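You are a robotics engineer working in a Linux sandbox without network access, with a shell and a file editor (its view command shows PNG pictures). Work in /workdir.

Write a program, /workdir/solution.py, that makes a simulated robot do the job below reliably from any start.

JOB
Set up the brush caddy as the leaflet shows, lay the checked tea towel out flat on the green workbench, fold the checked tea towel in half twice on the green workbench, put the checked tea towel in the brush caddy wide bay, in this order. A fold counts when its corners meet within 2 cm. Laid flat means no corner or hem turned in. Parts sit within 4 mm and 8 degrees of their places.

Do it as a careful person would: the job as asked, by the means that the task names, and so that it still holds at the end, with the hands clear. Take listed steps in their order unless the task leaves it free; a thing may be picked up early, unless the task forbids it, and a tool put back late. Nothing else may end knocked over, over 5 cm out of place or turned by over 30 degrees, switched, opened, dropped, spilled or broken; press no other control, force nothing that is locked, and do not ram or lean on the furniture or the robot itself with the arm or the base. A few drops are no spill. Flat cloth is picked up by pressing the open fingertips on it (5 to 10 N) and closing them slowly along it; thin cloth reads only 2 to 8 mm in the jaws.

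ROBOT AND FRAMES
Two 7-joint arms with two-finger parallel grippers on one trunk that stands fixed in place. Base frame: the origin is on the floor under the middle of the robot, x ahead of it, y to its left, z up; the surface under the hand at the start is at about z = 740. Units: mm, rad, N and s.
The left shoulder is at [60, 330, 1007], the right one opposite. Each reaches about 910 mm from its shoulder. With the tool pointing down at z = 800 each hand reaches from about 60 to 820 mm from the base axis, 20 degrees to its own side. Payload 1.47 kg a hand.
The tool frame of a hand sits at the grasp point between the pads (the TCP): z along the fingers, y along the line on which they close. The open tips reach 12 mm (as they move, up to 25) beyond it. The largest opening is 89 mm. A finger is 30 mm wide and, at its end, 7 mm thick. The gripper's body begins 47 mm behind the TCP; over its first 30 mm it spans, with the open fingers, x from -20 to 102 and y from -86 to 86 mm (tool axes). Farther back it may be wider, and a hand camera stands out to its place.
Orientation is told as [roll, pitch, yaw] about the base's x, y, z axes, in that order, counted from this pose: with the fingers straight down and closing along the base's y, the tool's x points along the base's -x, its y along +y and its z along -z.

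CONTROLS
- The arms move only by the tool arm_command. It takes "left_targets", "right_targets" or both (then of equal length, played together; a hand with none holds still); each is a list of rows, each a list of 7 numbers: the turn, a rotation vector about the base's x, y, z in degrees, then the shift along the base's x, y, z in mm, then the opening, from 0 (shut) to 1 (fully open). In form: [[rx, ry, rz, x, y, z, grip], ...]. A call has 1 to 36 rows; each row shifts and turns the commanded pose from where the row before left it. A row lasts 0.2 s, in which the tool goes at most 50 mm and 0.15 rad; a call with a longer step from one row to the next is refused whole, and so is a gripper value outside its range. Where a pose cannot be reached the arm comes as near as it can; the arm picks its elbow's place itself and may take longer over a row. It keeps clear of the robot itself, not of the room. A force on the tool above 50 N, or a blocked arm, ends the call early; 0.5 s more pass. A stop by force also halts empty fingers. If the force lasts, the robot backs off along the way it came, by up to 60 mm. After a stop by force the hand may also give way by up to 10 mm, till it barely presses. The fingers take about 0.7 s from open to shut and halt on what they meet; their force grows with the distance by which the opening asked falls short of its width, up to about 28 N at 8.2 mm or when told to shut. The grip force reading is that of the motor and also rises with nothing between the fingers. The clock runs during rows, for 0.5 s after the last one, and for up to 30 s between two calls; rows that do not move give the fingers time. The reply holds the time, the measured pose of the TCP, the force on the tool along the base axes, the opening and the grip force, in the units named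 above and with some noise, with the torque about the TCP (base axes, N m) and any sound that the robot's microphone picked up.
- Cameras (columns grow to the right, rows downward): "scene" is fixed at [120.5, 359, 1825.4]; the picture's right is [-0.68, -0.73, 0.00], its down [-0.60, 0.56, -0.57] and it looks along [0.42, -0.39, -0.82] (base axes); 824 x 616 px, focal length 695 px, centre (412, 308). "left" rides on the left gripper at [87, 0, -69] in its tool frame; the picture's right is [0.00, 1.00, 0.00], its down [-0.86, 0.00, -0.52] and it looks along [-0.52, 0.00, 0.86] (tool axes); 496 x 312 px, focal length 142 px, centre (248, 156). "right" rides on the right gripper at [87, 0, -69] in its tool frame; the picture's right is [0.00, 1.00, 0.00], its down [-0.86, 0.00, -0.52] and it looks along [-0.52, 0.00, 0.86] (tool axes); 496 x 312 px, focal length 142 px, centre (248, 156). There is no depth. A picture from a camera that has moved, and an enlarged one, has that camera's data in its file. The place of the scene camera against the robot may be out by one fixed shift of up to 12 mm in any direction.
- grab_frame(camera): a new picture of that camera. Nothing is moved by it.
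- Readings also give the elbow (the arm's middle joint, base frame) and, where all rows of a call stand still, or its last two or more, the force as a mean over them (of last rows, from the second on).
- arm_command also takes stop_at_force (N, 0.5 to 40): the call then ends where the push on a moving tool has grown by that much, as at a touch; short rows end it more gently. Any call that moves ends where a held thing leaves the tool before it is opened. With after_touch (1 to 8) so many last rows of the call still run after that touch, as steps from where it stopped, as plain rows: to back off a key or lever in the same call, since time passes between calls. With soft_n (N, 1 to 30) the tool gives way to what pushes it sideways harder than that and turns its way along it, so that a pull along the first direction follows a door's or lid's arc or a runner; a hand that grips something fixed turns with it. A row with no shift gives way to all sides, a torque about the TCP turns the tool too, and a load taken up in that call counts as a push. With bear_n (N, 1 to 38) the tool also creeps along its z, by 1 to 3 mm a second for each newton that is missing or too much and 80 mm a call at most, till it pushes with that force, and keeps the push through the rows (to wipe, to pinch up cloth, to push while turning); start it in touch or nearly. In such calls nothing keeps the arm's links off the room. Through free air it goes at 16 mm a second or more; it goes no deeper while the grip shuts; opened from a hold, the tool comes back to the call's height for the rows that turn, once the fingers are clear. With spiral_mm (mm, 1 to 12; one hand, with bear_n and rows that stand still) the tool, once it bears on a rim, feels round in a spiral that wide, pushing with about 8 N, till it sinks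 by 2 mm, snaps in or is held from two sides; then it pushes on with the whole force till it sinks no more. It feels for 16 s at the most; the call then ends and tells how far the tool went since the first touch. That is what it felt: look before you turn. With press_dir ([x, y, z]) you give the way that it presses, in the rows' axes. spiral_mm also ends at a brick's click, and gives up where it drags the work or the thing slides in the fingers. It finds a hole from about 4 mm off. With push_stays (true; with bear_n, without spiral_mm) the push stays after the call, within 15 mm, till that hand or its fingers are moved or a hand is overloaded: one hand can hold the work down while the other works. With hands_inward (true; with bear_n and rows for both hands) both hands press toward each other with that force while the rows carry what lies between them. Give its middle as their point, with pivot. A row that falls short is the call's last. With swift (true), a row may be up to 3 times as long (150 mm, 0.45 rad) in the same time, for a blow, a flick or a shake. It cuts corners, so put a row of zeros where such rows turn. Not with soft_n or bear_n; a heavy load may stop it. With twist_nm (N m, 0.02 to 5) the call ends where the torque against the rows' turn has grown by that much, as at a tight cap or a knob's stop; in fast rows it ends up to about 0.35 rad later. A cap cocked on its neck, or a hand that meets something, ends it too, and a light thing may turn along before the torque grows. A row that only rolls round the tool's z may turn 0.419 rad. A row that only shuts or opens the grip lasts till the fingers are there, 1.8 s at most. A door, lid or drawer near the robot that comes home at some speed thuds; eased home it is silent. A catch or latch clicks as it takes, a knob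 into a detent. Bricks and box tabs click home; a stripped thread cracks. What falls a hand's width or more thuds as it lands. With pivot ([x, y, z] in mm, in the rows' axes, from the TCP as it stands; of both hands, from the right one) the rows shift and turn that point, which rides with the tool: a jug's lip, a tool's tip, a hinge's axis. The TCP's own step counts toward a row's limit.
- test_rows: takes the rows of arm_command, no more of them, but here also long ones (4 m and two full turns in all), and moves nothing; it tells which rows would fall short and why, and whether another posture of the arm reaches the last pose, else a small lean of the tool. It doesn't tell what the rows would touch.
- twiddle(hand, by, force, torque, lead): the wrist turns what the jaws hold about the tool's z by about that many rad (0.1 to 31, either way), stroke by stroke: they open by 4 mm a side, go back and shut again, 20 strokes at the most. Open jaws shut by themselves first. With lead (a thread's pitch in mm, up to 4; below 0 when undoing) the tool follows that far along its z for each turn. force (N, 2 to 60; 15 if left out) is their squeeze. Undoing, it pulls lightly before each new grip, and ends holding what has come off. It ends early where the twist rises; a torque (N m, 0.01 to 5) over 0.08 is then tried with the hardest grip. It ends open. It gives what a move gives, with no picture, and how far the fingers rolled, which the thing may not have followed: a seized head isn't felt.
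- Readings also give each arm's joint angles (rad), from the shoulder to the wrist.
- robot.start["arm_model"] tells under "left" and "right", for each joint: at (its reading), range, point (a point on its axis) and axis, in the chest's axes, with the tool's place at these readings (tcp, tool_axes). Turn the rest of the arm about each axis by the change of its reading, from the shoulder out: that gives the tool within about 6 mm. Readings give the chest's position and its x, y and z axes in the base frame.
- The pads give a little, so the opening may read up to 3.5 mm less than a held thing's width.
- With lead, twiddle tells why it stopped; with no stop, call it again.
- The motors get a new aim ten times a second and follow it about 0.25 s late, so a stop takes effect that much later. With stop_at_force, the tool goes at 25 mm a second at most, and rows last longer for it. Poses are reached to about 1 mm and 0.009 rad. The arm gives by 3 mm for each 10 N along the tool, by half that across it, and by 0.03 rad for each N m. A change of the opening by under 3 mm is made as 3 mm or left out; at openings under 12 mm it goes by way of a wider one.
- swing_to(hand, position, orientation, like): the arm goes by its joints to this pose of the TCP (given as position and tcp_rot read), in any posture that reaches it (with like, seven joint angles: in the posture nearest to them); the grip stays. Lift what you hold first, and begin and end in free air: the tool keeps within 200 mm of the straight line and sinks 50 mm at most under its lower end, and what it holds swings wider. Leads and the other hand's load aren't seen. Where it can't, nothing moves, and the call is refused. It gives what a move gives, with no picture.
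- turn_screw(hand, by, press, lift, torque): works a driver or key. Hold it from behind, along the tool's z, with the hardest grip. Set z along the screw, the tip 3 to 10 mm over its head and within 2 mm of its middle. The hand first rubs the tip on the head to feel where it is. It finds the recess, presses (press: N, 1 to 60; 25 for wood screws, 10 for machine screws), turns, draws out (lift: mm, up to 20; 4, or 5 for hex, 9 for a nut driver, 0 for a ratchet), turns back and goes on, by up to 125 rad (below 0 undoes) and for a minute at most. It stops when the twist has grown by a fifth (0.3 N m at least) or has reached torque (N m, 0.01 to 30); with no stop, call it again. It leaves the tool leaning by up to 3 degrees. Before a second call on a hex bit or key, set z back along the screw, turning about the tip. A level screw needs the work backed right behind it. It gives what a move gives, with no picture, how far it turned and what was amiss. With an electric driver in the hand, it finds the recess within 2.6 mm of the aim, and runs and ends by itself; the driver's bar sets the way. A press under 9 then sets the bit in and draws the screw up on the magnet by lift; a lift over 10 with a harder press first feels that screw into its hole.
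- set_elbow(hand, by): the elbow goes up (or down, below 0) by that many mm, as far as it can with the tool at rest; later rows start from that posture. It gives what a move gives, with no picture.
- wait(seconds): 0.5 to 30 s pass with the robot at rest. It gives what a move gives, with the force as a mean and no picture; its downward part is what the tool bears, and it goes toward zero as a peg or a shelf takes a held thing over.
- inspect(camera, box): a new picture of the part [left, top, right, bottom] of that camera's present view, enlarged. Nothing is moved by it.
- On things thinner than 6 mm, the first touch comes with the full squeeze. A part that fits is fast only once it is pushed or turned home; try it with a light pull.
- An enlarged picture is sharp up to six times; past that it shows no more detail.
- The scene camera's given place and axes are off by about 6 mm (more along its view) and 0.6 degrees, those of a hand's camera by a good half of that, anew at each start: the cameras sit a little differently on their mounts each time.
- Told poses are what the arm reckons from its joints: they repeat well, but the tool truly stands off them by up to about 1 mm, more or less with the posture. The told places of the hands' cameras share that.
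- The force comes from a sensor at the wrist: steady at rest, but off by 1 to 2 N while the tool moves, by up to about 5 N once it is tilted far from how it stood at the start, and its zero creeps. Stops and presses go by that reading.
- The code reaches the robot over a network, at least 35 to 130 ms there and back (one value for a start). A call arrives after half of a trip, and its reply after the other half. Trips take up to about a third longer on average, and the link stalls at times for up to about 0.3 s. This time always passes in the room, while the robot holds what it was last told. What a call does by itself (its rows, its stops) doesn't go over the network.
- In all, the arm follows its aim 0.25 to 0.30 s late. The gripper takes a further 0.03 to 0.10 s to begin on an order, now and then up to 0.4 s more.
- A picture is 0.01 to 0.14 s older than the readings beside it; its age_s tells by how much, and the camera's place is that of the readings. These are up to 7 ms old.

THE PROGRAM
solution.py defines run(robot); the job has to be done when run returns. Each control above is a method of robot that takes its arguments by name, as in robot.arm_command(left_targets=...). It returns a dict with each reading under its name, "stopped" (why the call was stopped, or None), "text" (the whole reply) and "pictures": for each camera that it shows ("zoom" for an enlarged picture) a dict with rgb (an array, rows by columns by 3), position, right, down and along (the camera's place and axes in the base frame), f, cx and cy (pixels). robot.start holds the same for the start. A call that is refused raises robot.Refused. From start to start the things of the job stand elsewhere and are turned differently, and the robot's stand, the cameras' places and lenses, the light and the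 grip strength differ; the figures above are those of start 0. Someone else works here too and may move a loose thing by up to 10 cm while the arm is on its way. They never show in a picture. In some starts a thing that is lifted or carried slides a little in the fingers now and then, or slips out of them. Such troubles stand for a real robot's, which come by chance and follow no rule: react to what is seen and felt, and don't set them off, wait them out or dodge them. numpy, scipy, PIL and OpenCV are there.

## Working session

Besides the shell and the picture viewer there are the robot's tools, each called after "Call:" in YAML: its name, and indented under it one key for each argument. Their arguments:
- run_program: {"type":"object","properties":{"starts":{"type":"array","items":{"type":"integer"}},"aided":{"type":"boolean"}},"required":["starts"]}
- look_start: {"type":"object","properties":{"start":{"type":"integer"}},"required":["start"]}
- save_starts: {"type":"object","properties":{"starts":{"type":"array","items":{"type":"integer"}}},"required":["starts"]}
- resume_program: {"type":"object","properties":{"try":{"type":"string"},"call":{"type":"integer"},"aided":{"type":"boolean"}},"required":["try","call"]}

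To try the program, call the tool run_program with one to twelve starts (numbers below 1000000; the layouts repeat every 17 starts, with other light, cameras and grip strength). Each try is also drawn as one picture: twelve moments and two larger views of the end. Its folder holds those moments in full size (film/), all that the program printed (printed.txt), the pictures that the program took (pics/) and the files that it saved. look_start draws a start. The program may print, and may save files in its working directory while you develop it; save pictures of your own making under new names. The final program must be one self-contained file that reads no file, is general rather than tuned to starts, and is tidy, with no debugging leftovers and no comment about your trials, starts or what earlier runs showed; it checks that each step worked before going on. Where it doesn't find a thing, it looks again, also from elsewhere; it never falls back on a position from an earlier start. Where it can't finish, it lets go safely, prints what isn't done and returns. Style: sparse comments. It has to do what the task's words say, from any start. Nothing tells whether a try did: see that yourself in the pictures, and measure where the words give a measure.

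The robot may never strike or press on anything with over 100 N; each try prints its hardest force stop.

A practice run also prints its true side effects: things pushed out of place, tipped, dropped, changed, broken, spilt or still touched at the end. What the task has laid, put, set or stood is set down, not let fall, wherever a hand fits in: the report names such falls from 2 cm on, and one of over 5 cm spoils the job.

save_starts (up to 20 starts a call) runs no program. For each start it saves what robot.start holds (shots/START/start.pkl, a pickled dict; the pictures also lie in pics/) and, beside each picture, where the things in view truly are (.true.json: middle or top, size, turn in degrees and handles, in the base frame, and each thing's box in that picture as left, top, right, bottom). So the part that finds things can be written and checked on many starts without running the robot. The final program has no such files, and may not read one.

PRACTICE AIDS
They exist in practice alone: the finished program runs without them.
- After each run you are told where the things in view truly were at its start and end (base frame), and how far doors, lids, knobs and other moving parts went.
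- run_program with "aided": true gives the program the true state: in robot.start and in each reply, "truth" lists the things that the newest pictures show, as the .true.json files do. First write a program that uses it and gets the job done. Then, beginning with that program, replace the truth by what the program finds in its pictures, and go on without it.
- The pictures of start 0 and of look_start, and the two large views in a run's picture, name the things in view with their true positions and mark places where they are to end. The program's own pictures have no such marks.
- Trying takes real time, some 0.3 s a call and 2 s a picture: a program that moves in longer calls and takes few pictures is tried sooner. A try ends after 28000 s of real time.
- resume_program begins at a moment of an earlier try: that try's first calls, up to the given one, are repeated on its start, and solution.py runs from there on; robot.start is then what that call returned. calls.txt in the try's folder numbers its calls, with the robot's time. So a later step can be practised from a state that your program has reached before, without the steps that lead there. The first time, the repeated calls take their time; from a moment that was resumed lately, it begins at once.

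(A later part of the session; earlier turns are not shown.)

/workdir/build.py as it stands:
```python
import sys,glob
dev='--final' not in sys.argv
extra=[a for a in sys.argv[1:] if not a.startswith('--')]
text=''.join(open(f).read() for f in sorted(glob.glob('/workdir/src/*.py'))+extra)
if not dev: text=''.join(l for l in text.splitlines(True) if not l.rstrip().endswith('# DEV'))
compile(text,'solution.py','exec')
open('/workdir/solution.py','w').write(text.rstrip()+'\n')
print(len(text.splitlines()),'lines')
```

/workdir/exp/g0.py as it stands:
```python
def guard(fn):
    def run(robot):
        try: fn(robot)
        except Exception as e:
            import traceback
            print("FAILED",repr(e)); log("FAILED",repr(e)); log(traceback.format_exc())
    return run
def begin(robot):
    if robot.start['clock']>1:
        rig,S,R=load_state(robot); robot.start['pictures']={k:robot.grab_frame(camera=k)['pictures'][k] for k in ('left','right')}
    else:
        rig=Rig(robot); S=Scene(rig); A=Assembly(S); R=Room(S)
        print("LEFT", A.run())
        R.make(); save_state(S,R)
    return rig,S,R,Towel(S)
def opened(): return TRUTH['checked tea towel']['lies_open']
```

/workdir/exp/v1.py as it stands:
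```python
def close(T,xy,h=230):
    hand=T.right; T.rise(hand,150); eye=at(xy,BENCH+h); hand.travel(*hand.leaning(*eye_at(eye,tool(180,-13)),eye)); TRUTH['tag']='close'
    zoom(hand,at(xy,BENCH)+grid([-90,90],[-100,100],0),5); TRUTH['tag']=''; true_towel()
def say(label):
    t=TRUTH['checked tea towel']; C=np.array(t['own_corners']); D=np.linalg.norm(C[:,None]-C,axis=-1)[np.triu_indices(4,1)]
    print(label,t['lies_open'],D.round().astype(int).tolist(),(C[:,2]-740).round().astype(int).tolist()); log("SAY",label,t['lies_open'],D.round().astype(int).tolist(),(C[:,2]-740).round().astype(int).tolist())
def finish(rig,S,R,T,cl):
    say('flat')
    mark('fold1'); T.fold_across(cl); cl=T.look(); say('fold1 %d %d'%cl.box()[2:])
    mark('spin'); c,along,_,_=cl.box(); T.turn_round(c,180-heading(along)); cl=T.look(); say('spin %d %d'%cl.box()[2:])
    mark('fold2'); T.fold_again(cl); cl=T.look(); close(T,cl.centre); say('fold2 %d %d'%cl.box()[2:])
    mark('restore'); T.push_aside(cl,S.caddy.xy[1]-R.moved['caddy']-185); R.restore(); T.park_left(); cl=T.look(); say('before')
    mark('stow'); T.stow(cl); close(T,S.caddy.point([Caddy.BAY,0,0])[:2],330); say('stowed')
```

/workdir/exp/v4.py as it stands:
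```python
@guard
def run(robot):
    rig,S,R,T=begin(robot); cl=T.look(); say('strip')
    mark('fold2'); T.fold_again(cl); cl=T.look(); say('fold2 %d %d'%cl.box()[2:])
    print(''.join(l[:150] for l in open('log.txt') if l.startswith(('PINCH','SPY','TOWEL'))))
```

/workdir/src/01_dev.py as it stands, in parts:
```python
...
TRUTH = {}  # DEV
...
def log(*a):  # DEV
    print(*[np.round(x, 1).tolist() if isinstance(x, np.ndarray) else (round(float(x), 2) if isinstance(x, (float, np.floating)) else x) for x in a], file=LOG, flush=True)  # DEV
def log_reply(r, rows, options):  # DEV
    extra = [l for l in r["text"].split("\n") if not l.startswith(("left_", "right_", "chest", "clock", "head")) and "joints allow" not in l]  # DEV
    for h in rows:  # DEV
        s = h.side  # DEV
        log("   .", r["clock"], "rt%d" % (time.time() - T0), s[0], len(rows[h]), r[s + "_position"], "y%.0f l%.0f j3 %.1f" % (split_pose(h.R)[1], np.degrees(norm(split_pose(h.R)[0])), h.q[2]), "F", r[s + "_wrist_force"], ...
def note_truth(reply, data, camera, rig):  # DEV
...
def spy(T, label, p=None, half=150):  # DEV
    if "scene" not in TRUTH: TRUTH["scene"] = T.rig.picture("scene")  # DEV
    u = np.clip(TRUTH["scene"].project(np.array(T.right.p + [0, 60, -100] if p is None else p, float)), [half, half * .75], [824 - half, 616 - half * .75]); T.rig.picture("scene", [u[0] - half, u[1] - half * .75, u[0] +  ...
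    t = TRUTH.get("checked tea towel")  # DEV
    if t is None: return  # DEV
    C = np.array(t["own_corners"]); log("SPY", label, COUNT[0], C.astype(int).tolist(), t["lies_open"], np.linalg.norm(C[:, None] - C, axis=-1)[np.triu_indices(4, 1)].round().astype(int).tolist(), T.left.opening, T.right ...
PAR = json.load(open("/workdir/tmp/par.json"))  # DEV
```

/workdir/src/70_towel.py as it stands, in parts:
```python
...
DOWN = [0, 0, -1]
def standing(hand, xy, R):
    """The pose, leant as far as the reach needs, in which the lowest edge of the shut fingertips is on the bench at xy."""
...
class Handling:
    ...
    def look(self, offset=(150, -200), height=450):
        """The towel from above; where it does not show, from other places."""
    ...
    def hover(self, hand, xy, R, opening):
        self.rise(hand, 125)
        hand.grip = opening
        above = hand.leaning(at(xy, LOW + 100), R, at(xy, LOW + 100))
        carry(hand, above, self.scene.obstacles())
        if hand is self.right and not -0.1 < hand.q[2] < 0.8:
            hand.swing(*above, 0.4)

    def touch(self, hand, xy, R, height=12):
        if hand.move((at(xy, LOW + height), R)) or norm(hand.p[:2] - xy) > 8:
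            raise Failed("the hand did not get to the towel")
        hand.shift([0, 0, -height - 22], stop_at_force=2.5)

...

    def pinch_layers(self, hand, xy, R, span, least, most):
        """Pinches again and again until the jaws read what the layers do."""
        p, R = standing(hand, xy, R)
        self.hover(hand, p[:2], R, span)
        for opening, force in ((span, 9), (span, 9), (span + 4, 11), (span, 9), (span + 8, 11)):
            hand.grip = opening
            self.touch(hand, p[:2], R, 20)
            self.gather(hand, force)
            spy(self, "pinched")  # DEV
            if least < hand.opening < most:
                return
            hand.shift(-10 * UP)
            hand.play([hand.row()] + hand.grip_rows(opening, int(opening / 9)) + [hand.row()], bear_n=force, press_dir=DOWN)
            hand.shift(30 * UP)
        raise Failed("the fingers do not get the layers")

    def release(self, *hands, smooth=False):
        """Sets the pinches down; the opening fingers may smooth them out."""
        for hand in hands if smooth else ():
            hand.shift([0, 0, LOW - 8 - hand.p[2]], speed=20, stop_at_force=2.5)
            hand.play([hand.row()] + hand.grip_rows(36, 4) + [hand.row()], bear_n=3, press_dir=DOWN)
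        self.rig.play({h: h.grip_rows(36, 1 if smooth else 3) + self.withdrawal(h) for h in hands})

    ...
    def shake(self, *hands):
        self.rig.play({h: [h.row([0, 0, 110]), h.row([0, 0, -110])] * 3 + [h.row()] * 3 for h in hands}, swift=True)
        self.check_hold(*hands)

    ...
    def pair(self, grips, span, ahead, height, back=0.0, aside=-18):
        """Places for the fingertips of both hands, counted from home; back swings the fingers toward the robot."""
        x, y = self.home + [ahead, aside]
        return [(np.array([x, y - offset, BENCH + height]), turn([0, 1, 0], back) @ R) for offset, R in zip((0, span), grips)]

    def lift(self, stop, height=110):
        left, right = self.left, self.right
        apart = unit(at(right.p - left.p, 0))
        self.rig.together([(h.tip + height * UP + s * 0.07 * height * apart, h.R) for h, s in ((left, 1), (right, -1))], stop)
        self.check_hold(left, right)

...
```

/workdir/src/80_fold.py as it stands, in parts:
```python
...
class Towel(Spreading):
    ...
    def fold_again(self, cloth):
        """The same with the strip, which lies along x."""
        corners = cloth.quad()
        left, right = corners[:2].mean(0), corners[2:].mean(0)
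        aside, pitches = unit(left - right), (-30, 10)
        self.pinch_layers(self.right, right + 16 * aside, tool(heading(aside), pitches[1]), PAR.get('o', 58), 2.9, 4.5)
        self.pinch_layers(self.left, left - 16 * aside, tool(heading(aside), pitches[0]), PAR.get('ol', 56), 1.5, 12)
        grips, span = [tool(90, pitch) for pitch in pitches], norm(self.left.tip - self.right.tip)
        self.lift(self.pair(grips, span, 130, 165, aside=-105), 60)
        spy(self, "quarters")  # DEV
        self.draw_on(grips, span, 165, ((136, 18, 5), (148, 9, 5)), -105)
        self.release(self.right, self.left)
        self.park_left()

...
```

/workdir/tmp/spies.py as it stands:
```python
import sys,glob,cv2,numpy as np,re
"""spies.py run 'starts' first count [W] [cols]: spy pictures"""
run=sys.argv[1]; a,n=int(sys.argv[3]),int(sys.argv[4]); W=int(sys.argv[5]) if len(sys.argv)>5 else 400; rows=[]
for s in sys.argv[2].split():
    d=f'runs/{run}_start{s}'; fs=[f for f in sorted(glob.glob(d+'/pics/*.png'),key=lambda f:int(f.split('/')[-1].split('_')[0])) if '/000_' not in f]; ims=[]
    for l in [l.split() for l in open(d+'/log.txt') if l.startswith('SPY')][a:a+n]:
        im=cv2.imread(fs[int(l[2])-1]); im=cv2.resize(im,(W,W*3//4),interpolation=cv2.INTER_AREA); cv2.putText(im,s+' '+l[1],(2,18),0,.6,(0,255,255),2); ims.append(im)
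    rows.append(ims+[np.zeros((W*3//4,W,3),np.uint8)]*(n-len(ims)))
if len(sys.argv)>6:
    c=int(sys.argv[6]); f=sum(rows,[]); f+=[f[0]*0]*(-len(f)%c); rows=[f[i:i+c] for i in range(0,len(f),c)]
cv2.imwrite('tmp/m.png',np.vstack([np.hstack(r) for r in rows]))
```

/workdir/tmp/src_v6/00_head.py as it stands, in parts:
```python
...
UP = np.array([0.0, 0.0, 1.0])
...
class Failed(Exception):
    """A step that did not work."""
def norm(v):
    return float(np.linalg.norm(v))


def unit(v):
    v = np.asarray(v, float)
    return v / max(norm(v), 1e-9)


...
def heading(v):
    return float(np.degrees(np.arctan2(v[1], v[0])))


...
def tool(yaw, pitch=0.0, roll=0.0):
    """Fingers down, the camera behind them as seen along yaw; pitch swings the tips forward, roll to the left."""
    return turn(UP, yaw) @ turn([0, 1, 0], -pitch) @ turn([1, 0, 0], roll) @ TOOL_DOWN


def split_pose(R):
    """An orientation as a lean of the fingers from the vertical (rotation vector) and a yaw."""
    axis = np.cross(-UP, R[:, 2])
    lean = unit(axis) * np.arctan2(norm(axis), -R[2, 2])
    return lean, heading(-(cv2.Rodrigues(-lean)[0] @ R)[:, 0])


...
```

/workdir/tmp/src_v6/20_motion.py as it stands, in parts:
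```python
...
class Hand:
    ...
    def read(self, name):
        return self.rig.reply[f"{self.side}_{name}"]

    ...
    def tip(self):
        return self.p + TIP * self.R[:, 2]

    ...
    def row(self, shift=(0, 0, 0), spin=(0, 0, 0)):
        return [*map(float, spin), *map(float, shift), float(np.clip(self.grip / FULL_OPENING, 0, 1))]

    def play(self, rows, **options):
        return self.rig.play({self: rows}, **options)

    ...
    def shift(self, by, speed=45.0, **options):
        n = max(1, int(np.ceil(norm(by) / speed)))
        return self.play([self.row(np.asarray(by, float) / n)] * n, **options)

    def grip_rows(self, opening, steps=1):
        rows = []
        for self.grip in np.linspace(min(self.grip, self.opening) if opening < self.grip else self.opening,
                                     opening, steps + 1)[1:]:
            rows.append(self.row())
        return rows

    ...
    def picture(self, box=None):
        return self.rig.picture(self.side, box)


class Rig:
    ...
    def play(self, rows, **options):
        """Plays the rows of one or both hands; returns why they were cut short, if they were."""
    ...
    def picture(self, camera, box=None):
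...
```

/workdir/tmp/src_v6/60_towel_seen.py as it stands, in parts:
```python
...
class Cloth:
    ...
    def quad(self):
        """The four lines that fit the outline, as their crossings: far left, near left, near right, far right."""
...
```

```bash
cd /workdir; for d in runs/076_start8 runs/077_start14 runs/082_start0; do echo == $d; grep -B3 quarters $d/log.txt | cut -c1-150; done; grep -B30 quarters runs/076_start8/log.txt | grep -v DUET | cut -c1-170 | head -22; python3 tmp/spies.py 082 0 0 5 600 3
```

```text
== runs/076_start8
DUET [(True, 29), (True, 10)] 28.4
   . 895.0 rt405 l 5 [415.2, -337.6, 923.5] y90 l30 j3 0.2 F [0.7, -2.1, -0.1] g 4.0 27.3  
   . 895.0 rt405 r 5 [414.9, -448.8, 927.8] y90 l10 j3 0.6 F [0.6, 2.6, -0.6] g 4.0 16.9  
SPY quarters 28 [[416, -474, 766], [400, -465, 766], [400, -474, 771], [412, -462, 802]] 0.06 [18, 17, 38, 10, 38, 35] 4.0 4.0
== runs/077_start14
DUET [(True, 29), (True, 9)] 20.09
   . 1029.7 rt1993 l 5 [454.4, -338.0, 922.8] y90 l30 j3 0.4 F [0.3, -1.1, 0.3] g 3.3 21.8  
   . 1029.7 rt1993 r 5 [455.4, -440.3, 927.9] y90 l10 j3 0.6 F [0.5, 0.0, 0.1] g 3.6 24.6  
SPY quarters 138 [[447, -465, 756], [458, -474, 800], [469, -470, 762], [449, -463, 761]] 0.07 [46, 23, 6, 40, 42, 21] 3.3 3.6
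== runs/082_start0
DUET [(True, 29), (True, 10)] 15.17
   . 718.6 rt1035 l 5 [415.1, -337.2, 922.5] y90 l30 j3 0.3 F [-0.1, -3.2, -0.7] g 3.1 27.8  
   . 718.6 rt1035 r 5 [414.6, -434.7, 927.6] y90 l10 j3 0.3 F [0.3, 2.7, 0.5] g 3.6 26.1  
SPY quarters 8 [[414, -453, 754], [408, -462, 774], [431, -467, 773], [424, -451, 754]] 0.07 [23, 29, 10, 24, 28, 26] 3.1 3.6
   . 856.7 rt325 l 3 [344.0, -345.8, 861.4] y-180 l6 j3 0.0 F [0.0, 0.5, -1.2] g 0.0 20.3  
   . 856.7 rt325 r 3 [536.7, -451.5, 864.8] y-90 l0 j3 0.3 F [0.2, 0.2, -0.5] g 0.0 22.5  
   . 858.7 rt326 l 3 [339.9, -333.7, 989.4] y-180 l12 j3 0.1 F [0.1, -0.1, -0.2] g 0.0 19.5  
   . 862.4 rt329 l 11 [399.8, 40.3, 1060.8] y110 l0 j3 0.0 F [0.4, 0.1, -0.3] g 0.0 19.7  
   . 863.2 rt330 r 1 [536.7, -451.8, 890.4] y-90 l0 j3 0.3 F [0.3, 0.0, 0.1] g 0.0 22.7  
   . 866.4 rt332 r 13 [366.7, -445.1, 1104.0] y-180 l13 j3 0.2 F [0.1, 0.8, 0.4] g 88.8 0.1  
TOWEL [[590, -472, 751], [294, -480, 741], [287, -479, 742], [565, -459, 743]] 0.5 753.0 [296.0, 7.0, 279.0, 29.0]
SAY spin 304 160 0.5 [296, 303, 29, 7, 272, 279] [11, 1, 2, 3]
MARK fold2
CARRY 850.0 100.0
   . 870.2 rt336 r 14 [437.4, -453.3, 865.6] y91 l10 j3 0.6 F [0.6, 0.4, 0.0] g 49.6 0.1  
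   . 871.1 rt337 r 0 [437.1, -453.2, 865.4] y91 l10 j3 0.6 F [0.4, 0.5, -0.1] g 49.6 0.1 {'elbow': [-1.035, -0.056, 0.639, 2.398, 0.262, 0.873, 0.97]} right hand out of r
   . 871.9 rt337 r 1 [437.2, -454.7, 865.8] y91 l10 j3 0.6 F [0.4, 0.5, 0.0] g 49.6 0.1  
   . 872.9 rt338 r 2 [437.6, -452.9, 786.7] y91 l10 j3 0.7 F [0.8, 0.4, -0.1] g 49.6 0.0  
   . 874.6 rt340 r 1 [437.2, -454.2, 767.8] y91 l10 j3 0.6 F [0.0, 0.5, 1.7] g 49.6 0.1 {'stop_at_force': 2.5} stopped in row 1 (right hand): the force on the tool change
   . 877.2 rt348 r 9 [440.1, -455.2, 770.1] y91 l10 j3 0.6 F [1.8, -0.2, 9.7] g 4.8 18.5 {'bear_n': 9, 'press_dir': [0, 0, -1]} 
PINCH right [440.1, -451.2, 746.9] 91.21 9.8 4.8 18.5
   . 878.0 rt351 r 1 [437.1, -454.2, 775.9] y91 l10 j3 0.7 F [0.6, 0.5, -0.1] g 4.3 16.8  
CARRY 850.0 74.3
   . 880.7 rt360 l 10 [434.7, -340.8, 865.4] y91 l30 j3 0.2 F [0.3, -0.5, 0.3] g 49.9 0.1  
   . 881.5 rt363 l 1 [435.5, -341.4, 865.7] y91 l30 j3 0.2 F [0.3, 0.1, -0.1] g 49.9 0.1  
   . 882.7 rt366 l 2 [434.8, -340.8, 786.5] y91 l30 j3 0.2 F [0.4, 0.0, -0.1] g 49.9 0.1  
```

View /workdir/tmp/m.png

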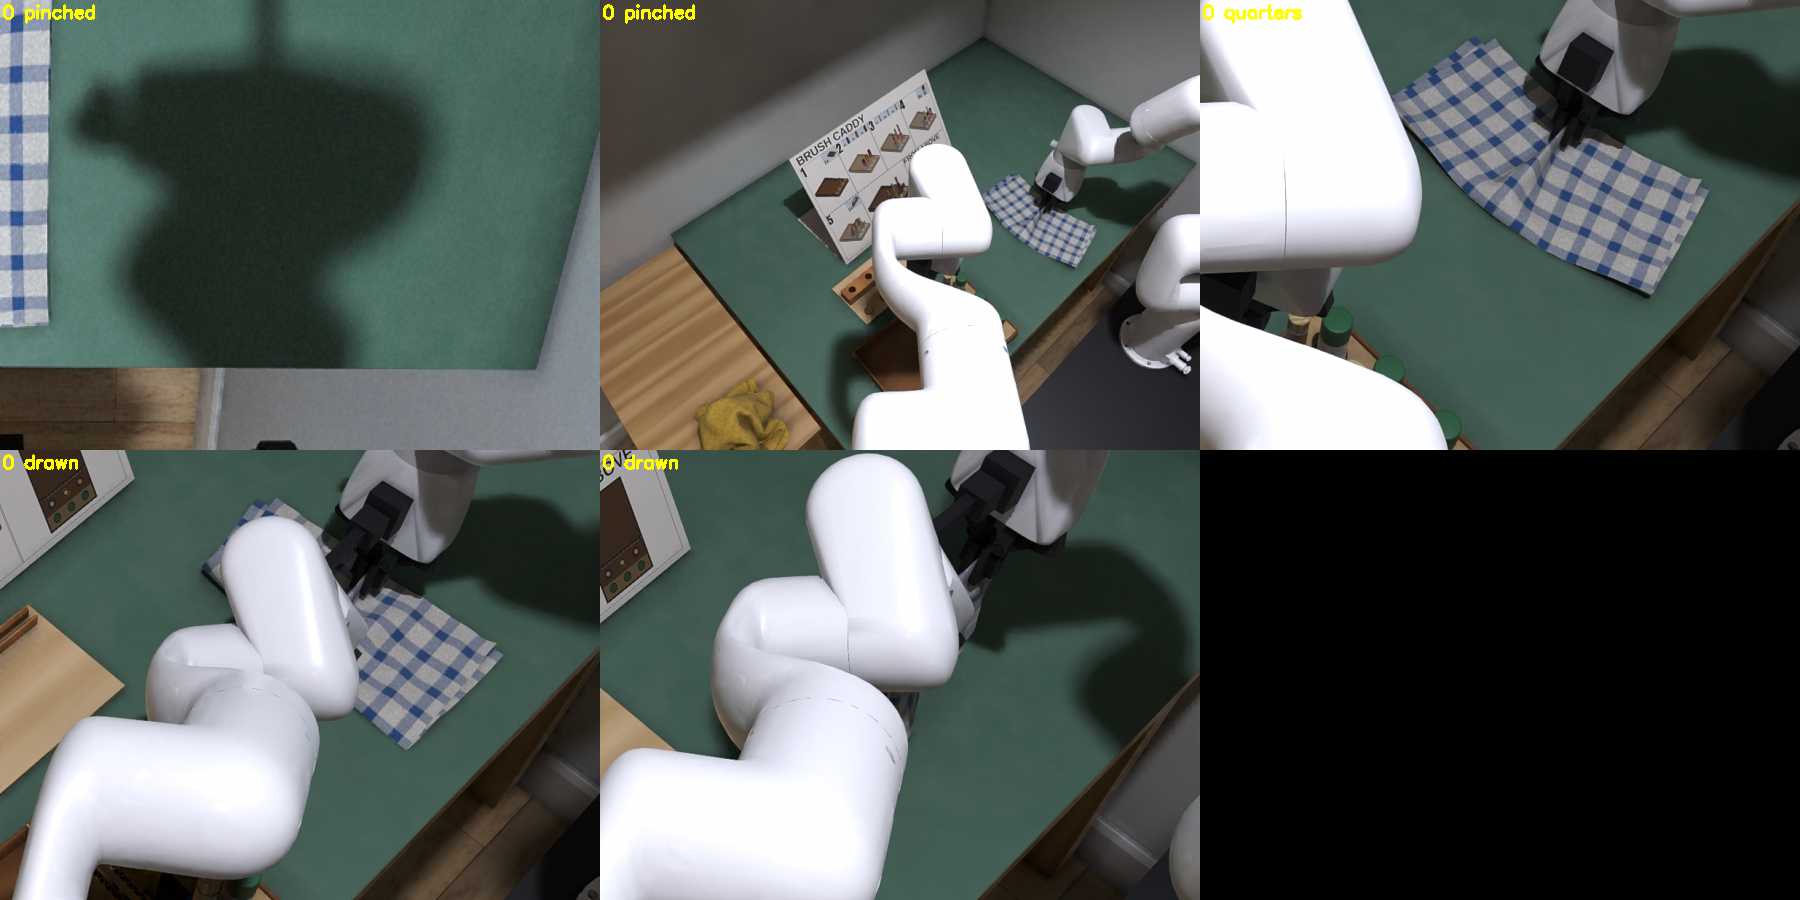

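```bash
cd /workdir; cat > exp/v5.py <<'E'
def peek(h,label):
    v=h.picture([198,95,298,170]); 
    t=TRUTH['checked tea towel']; C=np.array(t['own_corners'])
    im=np.uint8(v.rgb[...,::-1]).copy(); im=np.uint8(np.clip(im*(190/np.percentile(im,97)),0,255)); im=cv2.resize(im,(440,330)); cv2.putText(im,'%s g%.1f'%(label,h.opening),(5,20),0,.7,(0,255,255),2)
    PK.append(im); print(label,h.opening,h.read('grip_force'),h.tip.round(1),h.force,'top %.0f bottom %.0f'%(norm(C[1]-C[2]),norm(C[0]-C[3])),C.astype(int).tolist())
    n=4; f=PK+[PK[0]*0]*(-len(PK)%n); cv2.imwrite('/workdir/tmp/m.png',np.vstack([np.hstack(f[i:i+n]) for i in range(0,len(f),n)]))
PK=[]
@guard
def run(robot):
    rig,S,R,T=begin(robot); cl=T.look(); H=T.right
    corners=cl.quad(); left,right=corners[:2].mean(0),corners[2:].mean(0); aside=unit(left-right)
    p,Q=standing(H,right+PAR['in']*aside,tool(heading(aside),PAR['pitch'])); o=PAR['o']
    T.hover(H,p[:2],Q,o); T.touch(H,p[:2],Q,20); peek(H,'touch')
    for g in PAR['steps']:
        H.play([H.row()]+H.grip_rows(g,max(1,int((H.grip-g)/7)))+[H.row()],bear_n=PAR['f'],press_dir=DOWN); peek(H,'g')
    H.shift(10*UP); peek(H,'up10'); H.shift(40*UP); peek(H,'up50')
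E
echo '{"o":58,"in":16,"pitch":10,"f":9,"steps":[46,34,22,12,0]}' > tmp/par.json; python3 build.py exp/g0.py exp/v1.py exp/v5.py
```

```text
2410 lines
```

Call:
resume_program:
  try: "079_start0"
  call: 439
  aided: true

```text
start 0: the program ran to its end; ended at 705 s after 28 calls; force stops 0; side effects: tea towel is still touched; picture: runs/083_start0/film.png
truly, at the start (base frame, mm): brush caddy middle [373.0, -60.0, 760.0], turned -93.0 degrees; caddy handle middle [628.0, -101.0, 791.0], turned -89.0 degrees; red tube middle [538.0, 24.0, 783.0], turned -89.0 degrees; red stencil brush middle [593.0, -25.0, 811.0], turned -89.0 degrees; paste stick middle [549.0, -78.0, 787.0], turned -89.0 degrees; yellow tube middle [539.0, -26.0, 783.0], turned -89.0 degrees; yellow stencil brush middle [591.0, 75.0, 811.0], turned -89.0 degrees; paste stick middle [573.0, -131.0, 787.0], turned -131.0 degrees; blue tube middle [695.0, 72.0, 754.0], turned -91.0 degrees; blue stencil brush middle [592.0, 25.0, 811.0], turned -89.0 degrees; paste stick middle [555.0, -242.0, 752.0], turned -175.0 degrees; checked tea towel middle [547.0, -355.0, 762.0], its own corners [[506.0, -242.0, 741.0], [490.0, -346.0, 741.0], [536.0, -460.0, 741.0], [560.0, -295.0, 748.0]], 20% lying open; green workbench top [648.0, -298.0, 740.0], turned -90.0 degrees; brush caddy wide bay top [376.0, -5.0, 748.0], turned -93.0 degrees; brush board middle [579.0, -50.0, 758.0], turned -89.0 degrees; small yellow t-shirt middle [519.0, 437.0, 772.0], its own corners (two of the hem, then the upper outer ends) [[428.0, 407.0, 746.0], [515.0, 399.0, 742.0], [593.0, 366.0, 743.0], [487.0, 532.0, 741.0]], the middle of its top edge [608.0, 483.0, 747.0], 23% lying open
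truly, at the end (base frame, mm): brush caddy middle [375.0, 20.0, 760.0], turned -93.0 degrees; caddy handle middle [372.0, -26.0, 793.0], turned 177.0 degrees; red tube middle [432.0, -59.0, 785.0], turned 46.0 degrees; red stencil brush middle [431.0, -59.0, 827.0], turned -75.0 degrees; paste stick middle [308.0, -100.0, 789.0], turned -119.0 degrees; yellow tube middle [372.0, -56.0, 785.0], turned -12.0 degrees; yellow stencil brush middle [372.0, -55.0, 827.0], turned -118.0 degrees; paste stick middle [369.0, -104.0, 789.0], turned 139.0 degrees; blue tube middle [312.0, -53.0, 785.0], turned 140.0 degrees; blue stencil brush middle [312.0, -51.0, 827.0], turned -134.0 degrees; paste stick middle [427.0, -106.0, 789.0], turned 21.0 degrees; checked tea towel middle [437.0, -417.0, 756.0], its own corners [[326.0, -501.0, 742.0], [341.0, -503.0, 749.0], [546.0, -499.0, 746.0], [562.0, -490.0, 742.0]], 42% lying open; green workbench top [648.0, -298.0, 740.0], turned -90.0 degrees; brush caddy wide bay top [378.0, 75.0, 748.0], turned -93.0 degrees; brush board middle [580.0, -50.0, 758.0], turned -89.0 degrees; caddy leaflet middle [770.0, -174.0, 873.0], turned -88.0 degrees
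touch 58.1 0.6 [ 438.5 -446.   742.8] [ 0.2 -0.1  1.9] top 312 bottom 317 [[281, -480, 742], [286, -480, 750], [598, -473, 749], [598, -473, 742]]
g 45.6 1.8 [ 438.3 -447.   743.9] [-1.63  0.28  8.97] top 300 bottom 305 [[289, -486, 742], [294, -486, 750], [594, -477, 747], [594, -477, 741]]
g 33.6 2.0 [ 438.5 -447.   745.4] [-2.05 -0.57  9.56] top 286 bottom 292 [[296, -491, 742], [301, -491, 750], [587, -482, 748], [588, -482, 742]]
g 20.4 1.5 [ 438.9 -446.9  745.9] [-2.09 -0.38  9.33] top 270 bottom 279 [[305, -498, 742], [310, -497, 750], [580, -487, 748], [584, -485, 742]]
g 11.3 2.6 [ 438.7 -447.   745.8] [-1.89 -0.41  8.99] top 258 bottom 273 [[310, -501, 742], [316, -500, 749], [574, -490, 747], [583, -485, 742]]
g 3.6 27.5 [ 439.1 -446.9  745.4] [-0.86 -0.2   8.98] top 244 bottom 272 [[310, -501, 742], [323, -502, 748], [567, -493, 749], [582, -485, 742]]
up10 3.6 27.7 [ 437.8 -445.8  751.4] [ 0.8 -0.5  0. ] top 241 bottom 271 [[310, -501, 742], [323, -502, 748], [564, -494, 748], [581, -485, 742]]
up50 3.6 27.8 [ 438.6 -446.3  792.6] [ 0.8 -0.2  0.6] top 205 bottom 236 [[326, -501, 742], [341, -503, 749], [546, -499, 746], [562, -490, 742]]
```

View /workdir/tmp/m.png

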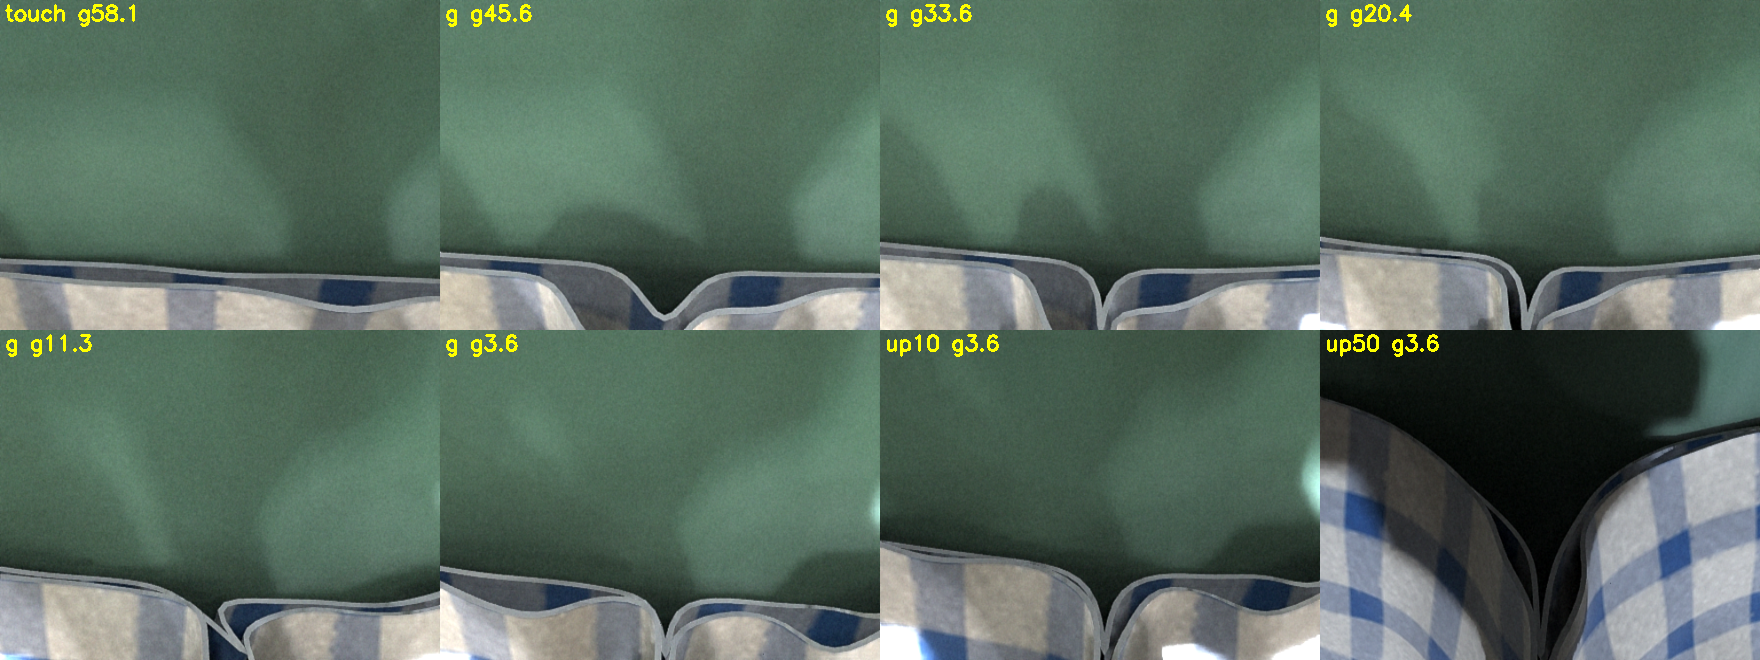

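```bash
cd /workdir; python3 - <<'E'
p='src/70_towel.py'; s=open(p).read()
old=s[s.index('    def pinch_layers('):s.index('    def release(')]
new='''    def pinch_layers(self, hand, xy, R, least):
        """Raises a ridge in all layers, then eases off before closing on it, so that no layer is gathered more than another."""
        p, R = standing(hand, xy, R)
        self.hover(hand, p[:2], R, 58)
        for opening in np.array((58, 62, 66)) + PAR.get("o", 0):
            hand.grip = opening
            self.touch(hand, p[:2], R, 20)
            hand.play([hand.row()] * 2 + hand.grip_rows(opening - PAR.get("by", 36), 5) + [hand.row()], bear_n=9, press_dir=DOWN)
            spy(self, "ridge")  # DEV
            hand.play([hand.row(PAR.get("up", 6) * UP)] + hand.grip_rows(0, 2) + [hand.row()] * 2)
            log("PINCH", hand.side, hand.tip, hand.yaw, np.degrees(norm(split_pose(hand.R)[0])), hand.opening, hand.read("grip_force"))  # DEV
            spy(self, "pinched")  # DEV
            if hand.opening > least:
                return
            hand.shift(-8 * UP, stop_at_force=2.5)
            hand.play([hand.row()] + hand.grip_rows(opening, 6) + [hand.row()], bear_n=9, press_dir=DOWN)
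            hand.shift(30 * UP)
        raise Failed("the fingers do not get the layers")

'''
s=s.replace(old,new); open(p,'w').write(s)
p='src/80_fold.py'; s=open(p).read()
s=s.replace("pitches[1]), PAR.get('o', 58), 2.9, 4.5)","pitches[1]), 2.9)").replace("pitches[0]), PAR.get('ol', 56), 1.5, 12)","pitches[0]), 1.5)")
open(p,'w').write(s)
E
echo '{"o":0,"by":36,"up":6}' > tmp/par.json; python3 build.py exp/g0.py exp/v1.py exp/v4.py
```

```text
2402 lines
```

Call:
resume_program:
  try: "079_start0"
  call: 439
  aided: true

```text
start 0: the program ran to its end; ended at 743 s after 41 calls; force stops 0; side effects: none; picture: runs/084_start0/film.png
truly, at the start (base frame, mm): brush caddy middle [373.0, -60.0, 760.0], turned -93.0 degrees; caddy handle middle [628.0, -101.0, 791.0], turned -89.0 degrees; red tube middle [538.0, 24.0, 783.0], turned -89.0 degrees; red stencil brush middle [593.0, -25.0, 811.0], turned -89.0 degrees; paste stick middle [549.0, -78.0, 787.0], turned -89.0 degrees; yellow tube middle [539.0, -26.0, 783.0], turned -89.0 degrees; yellow stencil brush middle [591.0, 75.0, 811.0], turned -89.0 degrees; paste stick middle [573.0, -131.0, 787.0], turned -131.0 degrees; blue tube middle [695.0, 72.0, 754.0], turned -91.0 degrees; blue stencil brush middle [592.0, 25.0, 811.0], turned -89.0 degrees; paste stick middle [555.0, -242.0, 752.0], turned -175.0 degrees; checked tea towel middle [547.0, -355.0, 762.0], its own corners [[506.0, -242.0, 741.0], [490.0, -346.0, 741.0], [536.0, -460.0, 741.0], [560.0, -295.0, 748.0]], 20% lying open; green workbench top [648.0, -298.0, 740.0], turned -90.0 degrees; brush caddy wide bay top [376.0, -5.0, 748.0], turned -93.0 degrees; brush board middle [579.0, -50.0, 758.0], turned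 -89.0 degrees; small yellow t-shirt middle [519.0, 437.0, 772.0], its own corners (two of the hem, then the upper outer ends) [[428.0, 407.0, 746.0], [515.0, 399.0, 742.0], [593.0, 366.0, 743.0], [487.0, 532.0, 741.0]], the middle of its top edge [608.0, 483.0, 747.0], 23% lying open
truly, at the end (base frame, mm): brush caddy middle [375.0, 20.0, 760.0], turned -93.0 degrees; caddy handle middle [372.0, -26.0, 793.0], turned 177.0 degrees; red tube middle [432.0, -59.0, 785.0], turned 46.0 degrees; red stencil brush middle [431.0, -59.0, 827.0], turned -75.0 degrees; paste stick middle [308.0, -100.0, 789.0], turned -119.0 degrees; yellow tube middle [372.0, -56.0, 785.0], turned -12.0 degrees; yellow stencil brush middle [372.0, -55.0, 827.0], turned -118.0 degrees; paste stick middle [369.0, -104.0, 789.0], turned 139.0 degrees; blue tube middle [312.0, -53.0, 785.0], turned 140.0 degrees; blue stencil brush middle [312.0, -51.0, 827.0], turned -134.0 degrees; paste stick middle [427.0, -106.0, 789.0], turned 21.0 degrees; checked tea towel middle [380.0, -393.0, 744.0], its own corners [[293.0, -457.0, 743.0], [307.0, -462.0, 752.0], [317.0, -469.0, 741.0], [299.0, -461.0, 741.0]], 27% lying open; green workbench top [648.0, -298.0, 740.0], turned -90.0 degrees; brush caddy wide bay top [378.0, 75.0, 748.0], turned -93.0 degrees; brush board middle [580.0, -50.0, 758.0], turned -89.0 degrees
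strip 0.5 [9, 317, 317, 312, 312, 7] [2, 10, 9, 2]
fold2 172 158 0.27 [17, 27, 7, 16, 14, 20] [3, 12, 1, 1]
TOWEL [[281, -480, 742], [286, -480, 750], [598, -473, 749], [598, -473, 742]] 0.5 750.0 [9.0, 312.0, 7.0, 317.0]
SPY ridge 6 [[310, -500, 742], [314, -499, 749], [577, -488, 748], [585, -484, 742]] 0.48 [8, 267, 275, 263, 272, 11] 0.0 22.3
PINCH right [439.1, -446.1, 748.2] 93.66 9.8 4.1 10.5
SPY pinched 7 [[310, -500, 742], [322, -501, 748], [567, -493, 749], [582, -485, 742]] 0.47 [13, 257, 272, 245, 261, 18] 0.0 4.1
SPY ridge 8 [[306, -493, 742], [318, -495, 747], [570, -482, 747], [584, -472, 742]] 0.44 [13, 264, 279, 252, 267, 18] 21.6 4.1
PINCH left [433.9, -363.5, 749.7] 93.63 30.2 3.1 17.5
SPY pinched 9 [[301, -480, 742], [313, -483, 747], [571, -470, 746], [584, -459, 742]] 0.42 [13, 270, 284, 258, 272, 17] 3.1 4.1
SPY quarters 10 [[411, -459, 755], [407, -464, 773], [437, -472, 774], [423, -460, 755]] 0.08 [19, 35, 12, 31, 24, 26] 3.1 4.1
SPY drawn 11 [[225, -446, 652], [221, -456, 674], [242, -467, 666], [234, -456, 651]] 0.07 [24, 30, 13, 25, 26, 20] 2.9 4.1
SPY drawn 12 [[288, -452, 743], [302, -458, 752], [311, -465, 741], [294, -457, 741]] 0.23 [18, 26, 8, 16, 14, 19] 2.9 4.1
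TOWEL [[293, -457, 743], [307, -462, 752], [317, -469, 741], [299, -461, 741]] 0.27 757.0 [17.0, 16.0, 20.0, 7.0]
```

```bash
cd /workdir; echo '{"o":-15,"by":27,"up":5}' > tmp/par.json
```

```text
(no output)
```

Call:
resume_program:
  try: "079_start0"
  call: 439
  aided: true

```text
start 0: the program ran to its end; ended at 736 s after 41 calls; force stops 0; side effects: none; picture: runs/085_start0/film.png
truly, at the start (base frame, mm): brush caddy middle [373.0, -60.0, 760.0], turned -93.0 degrees; caddy handle middle [628.0, -101.0, 791.0], turned -89.0 degrees; red tube middle [538.0, 24.0, 783.0], turned -89.0 degrees; red stencil brush middle [593.0, -25.0, 811.0], turned -89.0 degrees; paste stick middle [549.0, -78.0, 787.0], turned -89.0 degrees; yellow tube middle [539.0, -26.0, 783.0], turned -89.0 degrees; yellow stencil brush middle [591.0, 75.0, 811.0], turned -89.0 degrees; paste stick middle [573.0, -131.0, 787.0], turned -131.0 degrees; blue tube middle [695.0, 72.0, 754.0], turned -91.0 degrees; blue stencil brush middle [592.0, 25.0, 811.0], turned -89.0 degrees; paste stick middle [555.0, -242.0, 752.0], turned -175.0 degrees; checked tea towel middle [547.0, -355.0, 762.0], its own corners [[506.0, -242.0, 741.0], [490.0, -346.0, 741.0], [536.0, -460.0, 741.0], [560.0, -295.0, 748.0]], 20% lying open; green workbench top [648.0, -298.0, 740.0], turned -90.0 degrees; brush caddy wide bay top [376.0, -5.0, 748.0], turned -93.0 degrees; brush board middle [579.0, -50.0, 758.0], turned -89.0 degrees; small yellow t-shirt middle [519.0, 437.0, 772.0], its own corners (two of the hem, then the upper outer ends) [[428.0, 407.0, 746.0], [515.0, 399.0, 742.0], [593.0, 366.0, 743.0], [487.0, 532.0, 741.0]], the middle of its top edge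 [608.0, 483.0, 747.0], 23% lying open
truly, at the end (base frame, mm): brush caddy middle [375.0, 20.0, 760.0], turned -93.0 degrees; caddy handle middle [372.0, -26.0, 793.0], turned 177.0 degrees; red tube middle [432.0, -59.0, 785.0], turned 46.0 degrees; red stencil brush middle [431.0, -59.0, 827.0], turned -75.0 degrees; paste stick middle [308.0, -100.0, 789.0], turned -119.0 degrees; yellow tube middle [372.0, -56.0, 785.0], turned -12.0 degrees; yellow stencil brush middle [372.0, -55.0, 827.0], turned -118.0 degrees; paste stick middle [369.0, -104.0, 789.0], turned 139.0 degrees; blue tube middle [312.0, -53.0, 785.0], turned 140.0 degrees; blue stencil brush middle [312.0, -51.0, 827.0], turned -134.0 degrees; paste stick middle [427.0, -106.0, 789.0], turned 21.0 degrees; checked tea towel middle [372.0, -393.0, 744.0], its own corners [[291.0, -459.0, 745.0], [295.0, -455.0, 753.0], [303.0, -468.0, 741.0], [291.0, -464.0, 741.0]], 26% lying open; green workbench top [648.0, -298.0, 740.0], turned -90.0 degrees; brush caddy wide bay top [378.0, 75.0, 748.0], turned -93.0 degrees; brush board middle [580.0, -50.0, 758.0], turned -89.0 degrees
strip 0.5 [9, 317, 317, 312, 312, 7] [2, 10, 9, 2]
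fold2 162 156 0.26 [10, 16, 6, 19, 16, 13] [5, 13, 1, 1]
TOWEL [[281, -480, 742], [286, -480, 750], [598, -473, 749], [598, -473, 742]] 0.5 750.0 [9.0, 312.0, 7.0, 317.0]
SPY ridge 6 [[298, -493, 742], [302, -492, 750], [586, -484, 747], [589, -482, 742]] 0.49 [9, 288, 291, 284, 287, 6] 0.0 16.1
PINCH right [439.1, -446.1, 747.4] 93.51 10.08 3.6 27.7
SPY pinched 7 [[299, -493, 742], [304, -493, 750], [581, -486, 747], [584, -484, 742]] 0.48 [9, 282, 285, 277, 280, 6] 0.0 3.6
SPY ridge 8 [[298, -485, 742], [302, -485, 749], [582, -476, 747], [585, -474, 741]] 0.46 [8, 284, 287, 280, 283, 7] 16.1 3.6
PINCH left [434.3, -364.6, 750.5] 93.38 30.49 7.2 4.6
SPY pinched 9 [[296, -479, 742], [300, -478, 749], [581, -471, 748], [585, -470, 742]] 0.45 [8, 285, 289, 281, 285, 7] 7.2 3.6
SPY quarters 10 [[404, -464, 755], [399, -461, 762], [427, -475, 763], [414, -468, 754]] 0.08 [9, 27, 11, 31, 18, 17] 3.1 3.6
SPY drawn 11 [[208, -452, 649], [203, -452, 661], [226, -462, 652], [216, -459, 648]] 0.07 [13, 21, 11, 27, 20, 11] 2.9 3.6
SPY drawn 12 [[289, -457, 746], [293, -454, 753], [301, -468, 741], [289, -463, 742]] 0.23 [9, 17, 7, 20, 15, 13] 2.9 4.1
TOWEL [[291, -459, 745], [295, -455, 753], [303, -468, 741], [291, -464, 741]] 0.26 755.0 [10.0, 19.0, 13.0, 6.0]
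```

```bash
cd /workdir; python3 - <<'E'
p='src/80_fold.py'; s=open(p).read()
s=s.replace('''        spy(self, "quarters")  # DEV
''','''        spy(self, "quarters")  # DEV
        if PAR.get("shake"):
            self.lift(self.pair(grips, span, 130, 190, aside=-105), 0); self.shake(self.left, self.right); spy(self, "shaken")
''')
open(p,'w').write(s)
E
echo '{"o":-15,"by":27,"up":5,"shake":1}' > tmp/par.json; python3 build.py exp/g0.py exp/v1.py exp/v4.py
```

```text
2404 lines
```

Call:
resume_program:
  try: "079_start0"
  call: 439
  aided: true

```text
start 0: the program ran to its end; ended at 743 s after 44 calls; force stops 0; side effects: none; picture: runs/086_start0/film.png
truly, at the start (base frame, mm): brush caddy middle [373.0, -60.0, 760.0], turned -93.0 degrees; caddy handle middle [628.0, -101.0, 791.0], turned -89.0 degrees; red tube middle [538.0, 24.0, 783.0], turned -89.0 degrees; red stencil brush middle [593.0, -25.0, 811.0], turned -89.0 degrees; paste stick middle [549.0, -78.0, 787.0], turned -89.0 degrees; yellow tube middle [539.0, -26.0, 783.0], turned -89.0 degrees; yellow stencil brush middle [591.0, 75.0, 811.0], turned -89.0 degrees; paste stick middle [573.0, -131.0, 787.0], turned -131.0 degrees; blue tube middle [695.0, 72.0, 754.0], turned -91.0 degrees; blue stencil brush middle [592.0, 25.0, 811.0], turned -89.0 degrees; paste stick middle [555.0, -242.0, 752.0], turned -175.0 degrees; checked tea towel middle [547.0, -355.0, 762.0], its own corners [[506.0, -242.0, 741.0], [490.0, -346.0, 741.0], [536.0, -460.0, 741.0], [560.0, -295.0, 748.0]], 20% lying open; green workbench top [648.0, -298.0, 740.0], turned -90.0 degrees; brush caddy wide bay top [376.0, -5.0, 748.0], turned -93.0 degrees; brush board middle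 [579.0, -50.0, 758.0], turned -89.0 degrees; small yellow t-shirt middle [519.0, 437.0, 772.0], its own corners (two of the hem, then the upper outer ends) [[428.0, 407.0, 746.0], [515.0, 399.0, 742.0], [593.0, 366.0, 743.0], [487.0, 532.0, 741.0]], the middle of its top edge [608.0, 483.0, 747.0], 23% lying open
truly, at the end (base frame, mm): brush caddy middle [375.0, 20.0, 760.0], turned -93.0 degrees; caddy handle middle [372.0, -26.0, 793.0], turned 177.0 degrees; red tube middle [432.0, -59.0, 785.0], turned 46.0 degrees; red stencil brush middle [431.0, -59.0, 827.0], turned -75.0 degrees; paste stick middle [308.0, -100.0, 789.0], turned -119.0 degrees; yellow tube middle [372.0, -56.0, 785.0], turned -12.0 degrees; yellow stencil brush middle [372.0, -55.0, 827.0], turned -118.0 degrees; paste stick middle [369.0, -104.0, 789.0], turned 139.0 degrees; blue tube middle [312.0, -53.0, 785.0], turned 140.0 degrees; blue stencil brush middle [312.0, -51.0, 827.0], turned -134.0 degrees; paste stick middle [427.0, -106.0, 789.0], turned 21.0 degrees; checked tea towel middle [370.0, -396.0, 744.0], its own corners [[289.0, -463.0, 745.0], [292.0, -457.0, 753.0], [303.0, -473.0, 741.0], [291.0, -467.0, 741.0]], 26% lying open; green workbench top [648.0, -298.0, 740.0], turned -90.0 degrees; brush caddy wide bay top [378.0, 75.0, 748.0], turned -93.0 degrees; brush board middle [580.0, -50.0, 758.0], turned -89.0 degrees
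strip 0.5 [9, 317, 317, 312, 312, 7] [2, 10, 9, 2]
fold2 161 157 0.26 [10, 18, 6, 23, 16, 13] [5, 13, 1, 1]
TOWEL [[281, -480, 742], [286, -480, 750], [598, -473, 749], [598, -473, 742]] 0.5 750.0 [9.0, 312.0, 7.0, 317.0]
SPY ridge 6 [[299, -494, 742], [303, -493, 750], [586, -483, 748], [586, -484, 741]] 0.48 [9, 287, 287, 283, 283, 7] 0.0 15.6
PINCH right [439.2, -446.2, 747.1] 93.5 10.08 4.1 27.7
SPY pinched 7 [[299, -494, 742], [304, -493, 750], [584, -484, 748], [584, -484, 741]] 0.48 [9, 285, 285, 280, 280, 7] 0.0 4.1
SPY ridge 8 [[297, -483, 742], [301, -482, 749], [585, -474, 747], [585, -474, 741]] 0.46 [8, 288, 288, 284, 284, 6] 15.1 4.1
PINCH left [435.1, -363.1, 750.6] 93.44 30.6 7.7 4.5
SPY pinched 9 [[295, -476, 742], [299, -474, 749], [585, -471, 747], [585, -471, 741]] 0.46 [8, 290, 290, 286, 286, 6] 7.7 4.1
SPY quarters 10 [[412, -465, 754], [406, -461, 759], [443, -478, 766], [419, -472, 756]] 0.06 [9, 36, 10, 41, 17, 27] 3.1 4.1
SPY shaken 11 [[398, -465, 778], [391, -461, 785], [423, -477, 788], [406, -465, 777]] 0.07 [11, 29, 8, 36, 17, 24] 2.9 4.1
SPY drawn 12 [[206, -458, 649], [201, -456, 660], [225, -468, 653], [214, -462, 649]] 0.08 [12, 22, 9, 28, 18, 13] 2.9 3.6
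SPY drawn 13 [[287, -461, 745], [290, -455, 753], [300, -472, 741], [289, -465, 741]] 0.24 [10, 17, 6, 23, 16, 13] 2.9 3.6
TOWEL [[289, -463, 745], [292, -457, 753], [303, -473, 741], [291, -467, 741]] 0.26 757.0 [10.0, 23.0, 13.0, 6.0]
```

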